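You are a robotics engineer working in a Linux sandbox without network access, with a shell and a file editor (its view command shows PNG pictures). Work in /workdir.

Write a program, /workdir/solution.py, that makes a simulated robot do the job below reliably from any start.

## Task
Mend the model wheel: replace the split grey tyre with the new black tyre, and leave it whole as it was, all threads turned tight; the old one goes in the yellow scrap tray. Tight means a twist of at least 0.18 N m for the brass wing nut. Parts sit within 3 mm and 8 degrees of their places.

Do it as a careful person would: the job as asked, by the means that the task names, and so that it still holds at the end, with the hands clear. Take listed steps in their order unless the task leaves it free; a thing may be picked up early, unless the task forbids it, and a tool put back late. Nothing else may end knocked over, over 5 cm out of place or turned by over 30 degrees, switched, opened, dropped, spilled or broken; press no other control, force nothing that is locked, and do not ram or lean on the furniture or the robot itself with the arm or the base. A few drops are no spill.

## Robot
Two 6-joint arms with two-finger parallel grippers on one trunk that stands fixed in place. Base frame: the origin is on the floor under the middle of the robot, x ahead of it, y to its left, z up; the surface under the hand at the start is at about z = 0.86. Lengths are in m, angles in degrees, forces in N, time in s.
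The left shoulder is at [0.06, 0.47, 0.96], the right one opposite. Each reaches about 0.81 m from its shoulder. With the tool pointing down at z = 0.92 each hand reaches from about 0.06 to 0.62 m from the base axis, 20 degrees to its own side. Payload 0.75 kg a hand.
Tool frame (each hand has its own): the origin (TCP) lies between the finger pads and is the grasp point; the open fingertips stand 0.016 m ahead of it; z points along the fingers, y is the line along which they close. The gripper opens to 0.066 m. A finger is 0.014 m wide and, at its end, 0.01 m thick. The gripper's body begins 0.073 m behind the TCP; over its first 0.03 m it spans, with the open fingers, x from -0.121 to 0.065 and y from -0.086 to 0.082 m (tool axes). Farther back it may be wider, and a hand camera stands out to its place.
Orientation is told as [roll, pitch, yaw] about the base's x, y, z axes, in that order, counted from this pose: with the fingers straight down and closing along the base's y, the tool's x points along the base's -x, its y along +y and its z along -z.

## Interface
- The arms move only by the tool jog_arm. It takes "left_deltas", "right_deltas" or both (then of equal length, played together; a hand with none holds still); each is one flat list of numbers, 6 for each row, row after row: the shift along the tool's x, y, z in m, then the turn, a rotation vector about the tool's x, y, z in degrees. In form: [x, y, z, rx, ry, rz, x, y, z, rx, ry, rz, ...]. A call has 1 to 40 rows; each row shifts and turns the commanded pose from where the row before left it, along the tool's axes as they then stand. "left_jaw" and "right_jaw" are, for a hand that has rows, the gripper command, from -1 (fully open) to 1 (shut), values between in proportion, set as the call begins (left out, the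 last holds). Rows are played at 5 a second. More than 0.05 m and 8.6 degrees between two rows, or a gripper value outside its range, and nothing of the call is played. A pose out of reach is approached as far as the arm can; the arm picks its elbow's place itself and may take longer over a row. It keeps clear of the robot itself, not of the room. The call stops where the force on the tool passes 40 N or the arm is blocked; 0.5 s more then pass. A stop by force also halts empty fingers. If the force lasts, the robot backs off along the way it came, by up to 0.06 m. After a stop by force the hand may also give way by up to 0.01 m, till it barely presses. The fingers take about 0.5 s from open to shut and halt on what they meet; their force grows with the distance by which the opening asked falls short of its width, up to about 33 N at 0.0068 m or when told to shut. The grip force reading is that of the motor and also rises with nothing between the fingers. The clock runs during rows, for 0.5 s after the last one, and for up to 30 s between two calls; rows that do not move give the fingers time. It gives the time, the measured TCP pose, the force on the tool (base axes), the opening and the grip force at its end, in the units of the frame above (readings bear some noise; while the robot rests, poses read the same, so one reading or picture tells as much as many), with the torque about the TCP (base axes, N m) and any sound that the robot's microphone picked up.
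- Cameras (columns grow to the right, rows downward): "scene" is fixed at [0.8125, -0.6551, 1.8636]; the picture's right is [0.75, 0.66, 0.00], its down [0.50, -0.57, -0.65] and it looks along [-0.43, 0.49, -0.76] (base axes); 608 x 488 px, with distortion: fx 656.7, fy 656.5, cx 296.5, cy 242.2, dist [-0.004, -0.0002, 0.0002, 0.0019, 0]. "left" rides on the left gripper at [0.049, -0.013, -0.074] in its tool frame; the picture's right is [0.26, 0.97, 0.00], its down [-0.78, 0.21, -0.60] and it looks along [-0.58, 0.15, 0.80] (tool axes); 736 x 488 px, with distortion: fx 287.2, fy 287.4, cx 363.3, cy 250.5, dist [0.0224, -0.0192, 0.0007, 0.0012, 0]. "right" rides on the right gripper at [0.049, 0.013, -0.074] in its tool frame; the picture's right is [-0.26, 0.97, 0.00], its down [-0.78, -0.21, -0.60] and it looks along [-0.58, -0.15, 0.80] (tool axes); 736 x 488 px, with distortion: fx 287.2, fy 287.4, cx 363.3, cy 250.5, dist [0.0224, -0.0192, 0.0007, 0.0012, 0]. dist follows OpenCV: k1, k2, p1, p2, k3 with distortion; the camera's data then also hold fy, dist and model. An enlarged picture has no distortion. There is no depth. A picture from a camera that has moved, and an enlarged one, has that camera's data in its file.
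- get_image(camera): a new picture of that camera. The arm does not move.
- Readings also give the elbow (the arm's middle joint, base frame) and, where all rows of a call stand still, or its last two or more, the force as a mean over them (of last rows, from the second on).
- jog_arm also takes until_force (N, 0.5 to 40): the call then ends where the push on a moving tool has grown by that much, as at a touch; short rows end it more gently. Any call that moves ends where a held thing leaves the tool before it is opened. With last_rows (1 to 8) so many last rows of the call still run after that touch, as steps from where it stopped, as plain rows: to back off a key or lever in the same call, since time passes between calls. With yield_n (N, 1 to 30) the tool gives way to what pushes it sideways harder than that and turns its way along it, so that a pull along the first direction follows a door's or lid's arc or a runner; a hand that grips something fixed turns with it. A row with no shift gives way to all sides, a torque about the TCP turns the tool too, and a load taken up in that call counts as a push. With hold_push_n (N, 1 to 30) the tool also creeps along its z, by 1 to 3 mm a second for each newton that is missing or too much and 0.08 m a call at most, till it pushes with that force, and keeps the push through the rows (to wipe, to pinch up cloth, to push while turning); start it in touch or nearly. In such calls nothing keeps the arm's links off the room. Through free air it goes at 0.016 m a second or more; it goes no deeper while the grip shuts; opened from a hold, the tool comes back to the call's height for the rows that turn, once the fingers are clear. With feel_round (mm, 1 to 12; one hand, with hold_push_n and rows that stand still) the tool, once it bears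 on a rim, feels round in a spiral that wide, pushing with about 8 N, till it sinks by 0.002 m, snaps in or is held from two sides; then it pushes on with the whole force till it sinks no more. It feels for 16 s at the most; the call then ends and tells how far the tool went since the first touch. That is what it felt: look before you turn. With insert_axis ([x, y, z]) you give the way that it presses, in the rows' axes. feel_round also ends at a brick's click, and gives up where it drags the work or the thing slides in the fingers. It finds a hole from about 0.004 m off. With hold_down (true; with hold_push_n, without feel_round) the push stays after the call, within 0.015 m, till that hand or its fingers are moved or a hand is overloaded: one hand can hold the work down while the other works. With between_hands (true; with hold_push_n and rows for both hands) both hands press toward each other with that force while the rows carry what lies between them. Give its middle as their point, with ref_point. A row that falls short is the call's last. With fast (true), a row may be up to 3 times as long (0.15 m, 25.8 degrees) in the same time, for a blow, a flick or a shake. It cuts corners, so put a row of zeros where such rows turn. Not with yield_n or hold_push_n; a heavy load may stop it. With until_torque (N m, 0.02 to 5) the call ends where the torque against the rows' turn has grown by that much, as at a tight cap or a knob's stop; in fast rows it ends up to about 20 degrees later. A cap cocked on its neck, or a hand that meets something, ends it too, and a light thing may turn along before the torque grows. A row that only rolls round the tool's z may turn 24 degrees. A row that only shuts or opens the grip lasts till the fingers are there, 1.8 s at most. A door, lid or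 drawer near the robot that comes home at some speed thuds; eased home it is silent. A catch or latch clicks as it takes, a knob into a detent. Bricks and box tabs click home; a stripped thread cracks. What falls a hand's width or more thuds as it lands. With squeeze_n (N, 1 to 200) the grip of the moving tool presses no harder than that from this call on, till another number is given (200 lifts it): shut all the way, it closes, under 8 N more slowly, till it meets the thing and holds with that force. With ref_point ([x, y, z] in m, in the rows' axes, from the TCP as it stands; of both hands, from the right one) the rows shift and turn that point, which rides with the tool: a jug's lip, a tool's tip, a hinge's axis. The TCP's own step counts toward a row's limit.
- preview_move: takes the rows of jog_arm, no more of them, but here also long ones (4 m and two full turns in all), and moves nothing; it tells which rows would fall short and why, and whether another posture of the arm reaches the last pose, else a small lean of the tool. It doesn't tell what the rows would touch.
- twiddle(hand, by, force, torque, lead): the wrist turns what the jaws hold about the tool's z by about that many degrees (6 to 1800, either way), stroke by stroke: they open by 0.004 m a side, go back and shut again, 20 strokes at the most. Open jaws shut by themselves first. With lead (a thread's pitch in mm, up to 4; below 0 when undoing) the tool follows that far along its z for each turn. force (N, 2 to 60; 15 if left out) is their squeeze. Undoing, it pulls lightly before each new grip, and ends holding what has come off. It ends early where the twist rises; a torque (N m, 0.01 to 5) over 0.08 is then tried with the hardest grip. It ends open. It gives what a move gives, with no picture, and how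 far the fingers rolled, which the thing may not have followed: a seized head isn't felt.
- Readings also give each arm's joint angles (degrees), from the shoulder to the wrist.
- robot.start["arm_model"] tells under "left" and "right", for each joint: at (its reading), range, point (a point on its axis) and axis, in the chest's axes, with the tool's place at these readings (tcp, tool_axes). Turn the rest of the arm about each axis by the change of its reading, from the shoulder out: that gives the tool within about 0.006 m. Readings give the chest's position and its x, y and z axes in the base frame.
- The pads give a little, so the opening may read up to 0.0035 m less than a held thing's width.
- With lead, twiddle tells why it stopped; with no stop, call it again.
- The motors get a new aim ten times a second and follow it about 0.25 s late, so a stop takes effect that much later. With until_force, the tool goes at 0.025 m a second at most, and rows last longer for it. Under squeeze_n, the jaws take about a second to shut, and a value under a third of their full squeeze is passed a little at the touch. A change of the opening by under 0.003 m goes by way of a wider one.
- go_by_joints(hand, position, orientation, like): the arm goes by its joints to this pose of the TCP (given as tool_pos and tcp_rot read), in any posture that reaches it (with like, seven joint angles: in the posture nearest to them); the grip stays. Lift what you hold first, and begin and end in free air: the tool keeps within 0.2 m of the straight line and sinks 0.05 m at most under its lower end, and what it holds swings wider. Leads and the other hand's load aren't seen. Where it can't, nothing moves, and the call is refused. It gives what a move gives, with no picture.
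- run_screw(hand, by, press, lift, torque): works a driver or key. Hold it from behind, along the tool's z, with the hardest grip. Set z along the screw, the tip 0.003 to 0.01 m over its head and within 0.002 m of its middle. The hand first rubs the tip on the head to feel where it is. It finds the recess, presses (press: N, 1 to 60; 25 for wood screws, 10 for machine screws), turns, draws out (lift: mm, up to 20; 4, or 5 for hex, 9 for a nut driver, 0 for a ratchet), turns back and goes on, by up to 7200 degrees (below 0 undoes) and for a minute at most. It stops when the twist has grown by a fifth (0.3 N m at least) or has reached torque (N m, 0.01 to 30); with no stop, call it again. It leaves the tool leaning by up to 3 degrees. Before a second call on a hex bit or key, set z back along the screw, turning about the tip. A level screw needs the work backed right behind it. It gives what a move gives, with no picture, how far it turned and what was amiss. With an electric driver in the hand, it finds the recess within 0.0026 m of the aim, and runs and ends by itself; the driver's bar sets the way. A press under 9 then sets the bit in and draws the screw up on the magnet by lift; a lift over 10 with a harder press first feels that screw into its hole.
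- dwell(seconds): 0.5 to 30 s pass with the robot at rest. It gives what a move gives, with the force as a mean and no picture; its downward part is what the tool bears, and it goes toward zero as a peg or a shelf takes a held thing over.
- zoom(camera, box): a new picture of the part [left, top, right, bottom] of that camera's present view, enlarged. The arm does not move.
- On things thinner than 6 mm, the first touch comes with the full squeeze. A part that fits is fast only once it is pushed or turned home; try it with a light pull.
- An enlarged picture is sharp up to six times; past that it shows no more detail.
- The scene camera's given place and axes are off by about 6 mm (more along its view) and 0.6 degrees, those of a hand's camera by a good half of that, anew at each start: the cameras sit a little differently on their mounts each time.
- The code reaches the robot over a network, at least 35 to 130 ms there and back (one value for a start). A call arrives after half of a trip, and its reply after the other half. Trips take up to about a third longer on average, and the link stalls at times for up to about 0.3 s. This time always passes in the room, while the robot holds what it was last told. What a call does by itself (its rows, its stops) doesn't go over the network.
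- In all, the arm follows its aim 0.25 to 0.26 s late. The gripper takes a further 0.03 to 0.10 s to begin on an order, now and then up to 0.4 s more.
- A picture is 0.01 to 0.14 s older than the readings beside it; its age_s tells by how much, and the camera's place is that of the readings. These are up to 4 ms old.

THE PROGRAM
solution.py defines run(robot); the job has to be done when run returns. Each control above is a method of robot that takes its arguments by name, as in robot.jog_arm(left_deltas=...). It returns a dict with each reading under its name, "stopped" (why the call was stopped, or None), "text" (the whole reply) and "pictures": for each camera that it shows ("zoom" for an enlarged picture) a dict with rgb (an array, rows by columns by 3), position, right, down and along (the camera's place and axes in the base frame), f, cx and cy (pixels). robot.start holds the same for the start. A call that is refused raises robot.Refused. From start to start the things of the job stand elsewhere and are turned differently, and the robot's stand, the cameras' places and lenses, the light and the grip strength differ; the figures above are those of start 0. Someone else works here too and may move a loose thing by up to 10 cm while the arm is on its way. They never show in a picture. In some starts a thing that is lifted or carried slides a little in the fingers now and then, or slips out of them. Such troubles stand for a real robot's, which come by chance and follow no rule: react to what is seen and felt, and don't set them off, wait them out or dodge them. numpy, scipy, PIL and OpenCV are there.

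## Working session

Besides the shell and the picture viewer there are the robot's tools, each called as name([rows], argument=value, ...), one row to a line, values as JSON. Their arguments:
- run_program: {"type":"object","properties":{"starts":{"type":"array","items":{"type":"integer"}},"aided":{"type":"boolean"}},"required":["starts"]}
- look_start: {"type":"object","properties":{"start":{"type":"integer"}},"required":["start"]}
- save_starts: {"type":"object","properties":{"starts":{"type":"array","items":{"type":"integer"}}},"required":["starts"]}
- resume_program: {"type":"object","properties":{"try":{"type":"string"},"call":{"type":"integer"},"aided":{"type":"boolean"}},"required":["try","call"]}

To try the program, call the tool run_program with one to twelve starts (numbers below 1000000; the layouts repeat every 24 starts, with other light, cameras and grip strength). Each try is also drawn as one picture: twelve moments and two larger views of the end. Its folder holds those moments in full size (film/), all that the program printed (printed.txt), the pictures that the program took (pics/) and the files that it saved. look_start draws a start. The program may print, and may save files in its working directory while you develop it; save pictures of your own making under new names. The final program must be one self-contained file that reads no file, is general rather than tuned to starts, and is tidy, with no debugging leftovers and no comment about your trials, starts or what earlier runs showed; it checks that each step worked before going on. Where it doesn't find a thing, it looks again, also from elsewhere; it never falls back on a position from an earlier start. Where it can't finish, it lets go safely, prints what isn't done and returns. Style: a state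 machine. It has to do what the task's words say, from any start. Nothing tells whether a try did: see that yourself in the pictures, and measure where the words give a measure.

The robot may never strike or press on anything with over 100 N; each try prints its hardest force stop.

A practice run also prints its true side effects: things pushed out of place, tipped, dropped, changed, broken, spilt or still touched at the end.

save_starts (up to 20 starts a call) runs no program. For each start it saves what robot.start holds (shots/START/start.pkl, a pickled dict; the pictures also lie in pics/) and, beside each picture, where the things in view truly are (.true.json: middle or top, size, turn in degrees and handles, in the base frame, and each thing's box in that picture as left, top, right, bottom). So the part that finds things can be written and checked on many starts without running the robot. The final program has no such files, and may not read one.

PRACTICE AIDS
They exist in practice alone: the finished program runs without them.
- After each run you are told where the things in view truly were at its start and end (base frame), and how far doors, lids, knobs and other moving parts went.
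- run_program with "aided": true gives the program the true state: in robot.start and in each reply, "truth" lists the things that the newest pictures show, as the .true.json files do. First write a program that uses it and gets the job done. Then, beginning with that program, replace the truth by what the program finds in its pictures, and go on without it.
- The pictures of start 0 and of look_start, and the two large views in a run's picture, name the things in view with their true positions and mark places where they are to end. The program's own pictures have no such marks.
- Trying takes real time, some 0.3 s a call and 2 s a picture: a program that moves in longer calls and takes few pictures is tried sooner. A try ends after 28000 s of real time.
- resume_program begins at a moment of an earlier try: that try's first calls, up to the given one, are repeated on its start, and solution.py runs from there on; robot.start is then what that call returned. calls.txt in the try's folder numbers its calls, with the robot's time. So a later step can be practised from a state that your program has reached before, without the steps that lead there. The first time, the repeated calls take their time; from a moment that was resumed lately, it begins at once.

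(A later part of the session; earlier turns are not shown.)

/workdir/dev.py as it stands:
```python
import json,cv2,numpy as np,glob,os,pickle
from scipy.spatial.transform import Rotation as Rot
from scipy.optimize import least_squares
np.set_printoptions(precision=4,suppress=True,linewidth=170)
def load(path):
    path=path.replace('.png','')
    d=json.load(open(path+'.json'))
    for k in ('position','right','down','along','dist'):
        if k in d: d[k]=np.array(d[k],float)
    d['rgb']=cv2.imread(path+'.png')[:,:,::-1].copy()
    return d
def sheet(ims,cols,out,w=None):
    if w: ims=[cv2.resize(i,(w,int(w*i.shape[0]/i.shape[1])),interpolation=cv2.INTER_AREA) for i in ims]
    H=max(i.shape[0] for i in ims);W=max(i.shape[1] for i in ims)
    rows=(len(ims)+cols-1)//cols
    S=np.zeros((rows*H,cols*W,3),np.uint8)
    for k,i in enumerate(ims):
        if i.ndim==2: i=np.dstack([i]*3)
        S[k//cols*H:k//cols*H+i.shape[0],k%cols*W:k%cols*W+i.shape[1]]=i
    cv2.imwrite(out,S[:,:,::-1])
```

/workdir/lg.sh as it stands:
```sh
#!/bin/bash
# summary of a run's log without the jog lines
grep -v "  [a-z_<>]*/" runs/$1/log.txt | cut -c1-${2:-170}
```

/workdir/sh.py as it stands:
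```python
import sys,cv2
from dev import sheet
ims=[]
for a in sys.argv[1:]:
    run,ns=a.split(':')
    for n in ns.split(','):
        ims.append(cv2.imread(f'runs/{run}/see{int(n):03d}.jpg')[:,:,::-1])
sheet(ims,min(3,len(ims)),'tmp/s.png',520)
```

run_program(starts=[1,7,12], aided=true)

```text
start 1: the program ran to its end; ended at 1581 s after 1435 calls; force stops 0; side effects: none; picture: runs/036_start1/film.png
truly, at the start (base frame, m): new black tyre middle [0.342, -0.13, 0.872], turned -162.0 degrees; red bead ring middle [0.4, -0.07, 0.922], turned -90.0 degrees; brass wing nut middle [0.4, -0.07, 0.935], turned -90.0 degrees; split grey tyre middle [0.4, -0.07, 0.906], turned -90.0 degrees; yellow scrap tray top [0.419, 0.062, 0.864], turned -99.0 degrees; yellow scrap tray middle [0.419, 0.062, 0.872], turned -99.0 degrees; failed grey print with shifted layers middle [0.556, -0.169, 0.867], turned 164.0 degrees; right catch of the spare battery middle [0.596, -0.05, 0.919], slid to -0.0 (shut 0.0, open 0.003); battery charger plug middle [0.65, 0.148, 0.96], turned 0.0 degrees; spare drill battery middle [0.63, -0.05, 0.918], turned 0.0 degrees; battery charger cord middle [0.625, 0.09, 0.874]; battery charger middle [0.63, -0.07, 0.884], turned 0.0 degrees; wooden backing block middle [0.65, -0.29, 0.879], turned 94.0 degrees
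truly, at the end (base frame, m): new black tyre middle [0.342, -0.13, 0.872], turned -162.0 degrees; red bead ring middle [0.289, 0.012, 0.864], turned -17.0 degrees; brass wing nut middle [0.431, -0.168, 0.868], turned 39.0 degrees; split grey tyre middle [0.401, -0.07, 0.906], turned -54.0 degrees; yellow scrap tray top [0.419, 0.062, 0.864], turned -99.0 degrees; silver wheel rim middle [0.4, -0.07, 0.911], turned -57.0 degrees; yellow scrap tray middle [0.419, 0.062, 0.872], turned -99.0 degrees; right catch of the spare battery middle [0.596, -0.05, 0.919], slid to -0.0 (shut 0.0, open 0.003); failed grey print with shifted layers middle [0.556, -0.169, 0.867], turned 164.0 degrees; spare drill battery middle [0.63, -0.05, 0.918], turned 0.0 degrees; battery charger cord middle [0.625, 0.09, 0.874]; battery charger middle [0.63, -0.07, 0.884], turned 0.0 degrees; battery charger plug middle [0.65, 0.148, 0.96], turned 0.0 degrees
truly, parts that move: right catch of the spare battery slides from 0 (shut) to 3 (open) mm: -0 at the start, -0 to -0 on the way, -0 at the end
  in hand after 30 calls, tilt 2
wing nut call 225 lies (array([ 25., -70., 867.]), 90)
  mishap 326 stopped in row 3 (right hand): the held thing left the tool;
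  in hand after 136 calls, tilt 1
wing nut call 389 lies (array([  28., -111.,  868.]), 0)
  in hand after 38 calls, tilt 1
wing nut call 455 lies (array([ 63., -99., 867.]), 90)
  in hand after 194 calls, tilt 2
wing nut call 677 lies (array([ 24., -88., 868.]), 0)
  in hand after 63 calls, tilt 1
wing nut call 769 lies (array([  29., -111.,  868.]), 0)
  in hand after 40 calls, tilt 1
ring in hand after 98 calls, tilt 179 wanted 180
ring in hand after 95 calls, tilt 1 wanted 0
  mishap 1147 stopped in row 2 (right hand): the held thing left the tool;
ring in hand after 188 calls, tilt 179 wanted 180
ring in hand after 98 calls, tilt 2 wanted 0

start 7: the program ran to its end; ended at 2415 s after 2272 calls; force stops 3, the hardest at 55 N; side effects: none; picture: runs/036_start7/film.png
truly, at the start (base frame, m): new black tyre middle [0.346, 0.041, 0.872], turned -160.0 degrees; red bead ring middle [0.45, 0.08, 0.922], turned -90.0 degrees; brass wing nut middle [0.45, 0.08, 0.935], turned -90.0 degrees; split grey tyre middle [0.45, 0.08, 0.906], turned -90.0 degrees; yellow scrap tray top [0.428, 0.236, 0.864], turned -115.0 degrees; yellow scrap tray middle [0.428, 0.236, 0.872], turned -115.0 degrees; battery charger plug middle [0.7, 0.298, 0.96], turned 0.0 degrees; right catch of the spare battery middle [0.646, 0.1, 0.919], slid to -0.0 (shut 0.0, open 0.003); failed grey print with shifted layers middle [0.606, -0.019, 0.867], turned 164.0 degrees; battery charger cord middle [0.675, 0.24, 0.874]; spare drill battery middle [0.68, 0.1, 0.918], turned 0.0 degrees
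truly, at the end (base frame, m): new black tyre middle [0.346, 0.041, 0.872], turned -160.0 degrees; red bead ring middle [0.52, 0.174, 0.881], turned -20.0 degrees; split grey tyre middle [0.45, 0.08, 0.906], turned -58.0 degrees; yellow scrap tray top [0.428, 0.236, 0.864], turned -115.0 degrees; yellow scrap tray middle [0.428, 0.236, 0.872], turned -115.0 degrees; right catch of the spare battery middle [0.646, 0.1, 0.919], slid to -0.0 (shut 0.0, open 0.003); spare drill battery middle [0.68, 0.1, 0.918], turned 0.0 degrees; battery charger middle [0.68, 0.08, 0.884], turned 0.0 degrees; battery charger cord middle [0.675, 0.24, 0.874]; failed grey print with shifted layers middle [0.606, -0.019, 0.867], turned 164.0 degrees; battery charger plug middle [0.7, 0.298, 0.96], turned 1.0 degrees; failed green print with shifted layers middle [0.815, 0.142, 0.864], turned 90.0 degrees; failed purple print with shifted layers middle [0.826, 0.188, 0.866], turned 127.0 degrees; wooden backing block middle [0.7, -0.14, 0.879], turned 94.0 degrees; sanding block middle [0.85, 0.03, 0.875], turned 170.0 degrees; art brush middle [0.9, 0.2, 0.865], turned 98.0 degrees
truly, parts that move: right catch of the spare battery slides from 0 (shut) to 3 (open) mm: -0 at the start, -0 to -0 on the way, -0 at the end
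  mishap 198 stopped in row 9 (left hand): the arm was blocked (hand on s
  mishap 224 stopped in row 7 (left hand): the arm was blocked (hand on s
  mishap 248 stopped in row 7 (left hand): the arm was blocked (hand on s
  in hand after 30 calls, tilt 1
wing nut call 414 lies (array([-89.,  75., 868.]), 0)
  in hand after 106 calls, tilt 1
wing nut call 556 lies (array([-101.,   51.,  868.]), 0)
  in hand after 55 calls, tilt 1
wing nut call 643 lies (array([-94.,  69., 868.]), 0)
  mishap 674 the wing nut is not as it should be
  mishap 690 the wing nut is not as it should be
  in hand after 83 calls, tilt 1
wing nut call 757 lies (array([-112.,   38.,  866.]), 128)
  mishap 1232 stopped in row 3 (left hand): the held thing left the tool; 
  in hand after 516 calls, tilt 1
wing nut call 1305 lies (array([-112.,   69.,  867.]), 90)
  in hand after 107 calls, tilt 1
  mishap 1561 stopped in row 4 (left hand): the force on the tool passed i
  mishap 1571 stopped in row 5 (left hand): the force on the tool passed i
ring in hand after 190 calls, tilt 179 wanted 180
  mishap 1757 stopped in row 3 (left hand): the force on the tool passed i
  mishap 2003 stopped in row 4 (left hand): the arm was blocked (hand on s
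  mishap 2019 the bead ring is not as it should be
  mishap 2249 the bead ring is not as it should be
  mishap 2272 the bead ring is not as it should be
FAILED gave up

start 12: the program ran to its end; ended at 2067 s after 1773 calls; force stops 0; side effects: none; picture: runs/036_start12/film.png
truly, at the start (base frame, m): new black tyre middle [0.449, 0.06, 0.872], turned 147.0 degrees; red bead ring middle [0.45, 0.13, 0.922], turned -90.0 degrees; brass wing nut middle [0.45, 0.13, 0.935], turned -90.0 degrees; split grey tyre middle [0.45, 0.13, 0.906], turned -90.0 degrees; yellow scrap tray top [0.467, 0.291, 0.864], turned -116.0 degrees; yellow scrap tray middle [0.467, 0.291, 0.872], turned -116.0 degrees; battery charger plug middle [0.7, 0.348, 0.96], turned 0.0 degrees; battery charger cord middle [0.675, 0.29, 0.874]; spare drill battery middle [0.68, 0.15, 0.918], turned 0.0 degrees; left catch of the spare battery middle [0.714, 0.15, 0.919], slid to -0.0 (shut 0.0, open 0.003); battery charger middle [0.68, 0.13, 0.884], turned 0.0 degrees
truly, at the end (base frame, m): new black tyre middle [0.449, 0.06, 0.872], turned 147.0 degrees; red bead ring middle [0.357, 0.066, 0.881], turned 112.0 degrees; brass wing nut middle [0.371, 0.217, 0.868], turned -39.0 degrees; split grey tyre middle [0.45, 0.13, 0.906], turned -57.0 degrees; yellow scrap tray top [0.467, 0.291, 0.864], turned -116.0 degrees; silver wheel rim middle [0.45, 0.13, 0.911], turned -57.0 degrees; failed grey print with shifted layers middle [0.606, 0.031, 0.867], turned 164.0 degrees; yellow scrap tray middle [0.467, 0.291, 0.872], turned -116.0 degrees; battery charger middle [0.68, 0.13, 0.884], turned 0.0 degrees; spare drill battery middle [0.68, 0.15, 0.918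], turned 0.0 degrees; left catch of the spare battery middle [0.714, 0.15, 0.919], slid to -0.0 (shut 0.0, open 0.003); wooden backing block middle [0.7, -0.09, 0.879], turned 94.0 degrees; battery charger cord middle [0.675, 0.29, 0.874]; battery charger plug middle [0.7, 0.348, 0.96], turned 0.0 degrees; white USB test lamp middle [0.647, -0.319, 0.864], turned 105.0 degrees
truly, parts that move: left catch of the spare battery slides from 0 (shut) to 3 (open) mm: -0 at the start, -0 to -0 on the way, -0 at the end; right catch of the spare battery slides from 0 (shut) to 3 (open) mm: -0 at the start, -0 to -0 on the way, -0 at the end
  in hand after 30 calls, tilt 1
wing nut call 240 lies (array([-92.,  42., 867.]), 90)
  mishap 527 stopped in row 4 (left hand): the held thing left the tool; 
  in hand after 323 calls, tilt 1
wing nut call 591 lies (array([-60.,  93., 867.]), 90)
  mishap 776 the wing nut is not well in the hand
  in hand after 469 calls, tilt 1
wing nut call 1089 lies (array([-80.,  82., 868.]), 0)
  in hand after 50 calls, tilt 2
wing nut call 1166 lies (array([-99.,  47., 867.]), 90)
  mishap 1326 stopped in row 3 (left hand): the held thing left the tool; 
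  in hand after 196 calls, tilt 1
wing nut call 1388 lies (array([-89.,  69., 868.]), 0)
  in hand after 49 calls, tilt 1
  mishap 1665 the bead ring is not as it should be
  mishap 1695 the bead ring is not as it should be
  mishap 1719 the bead ring is not as it should be
  mishap 1749 the bead ring is not as it should be
  mishap 1773 the bead ring is not as it should be
FAILED gave up
```

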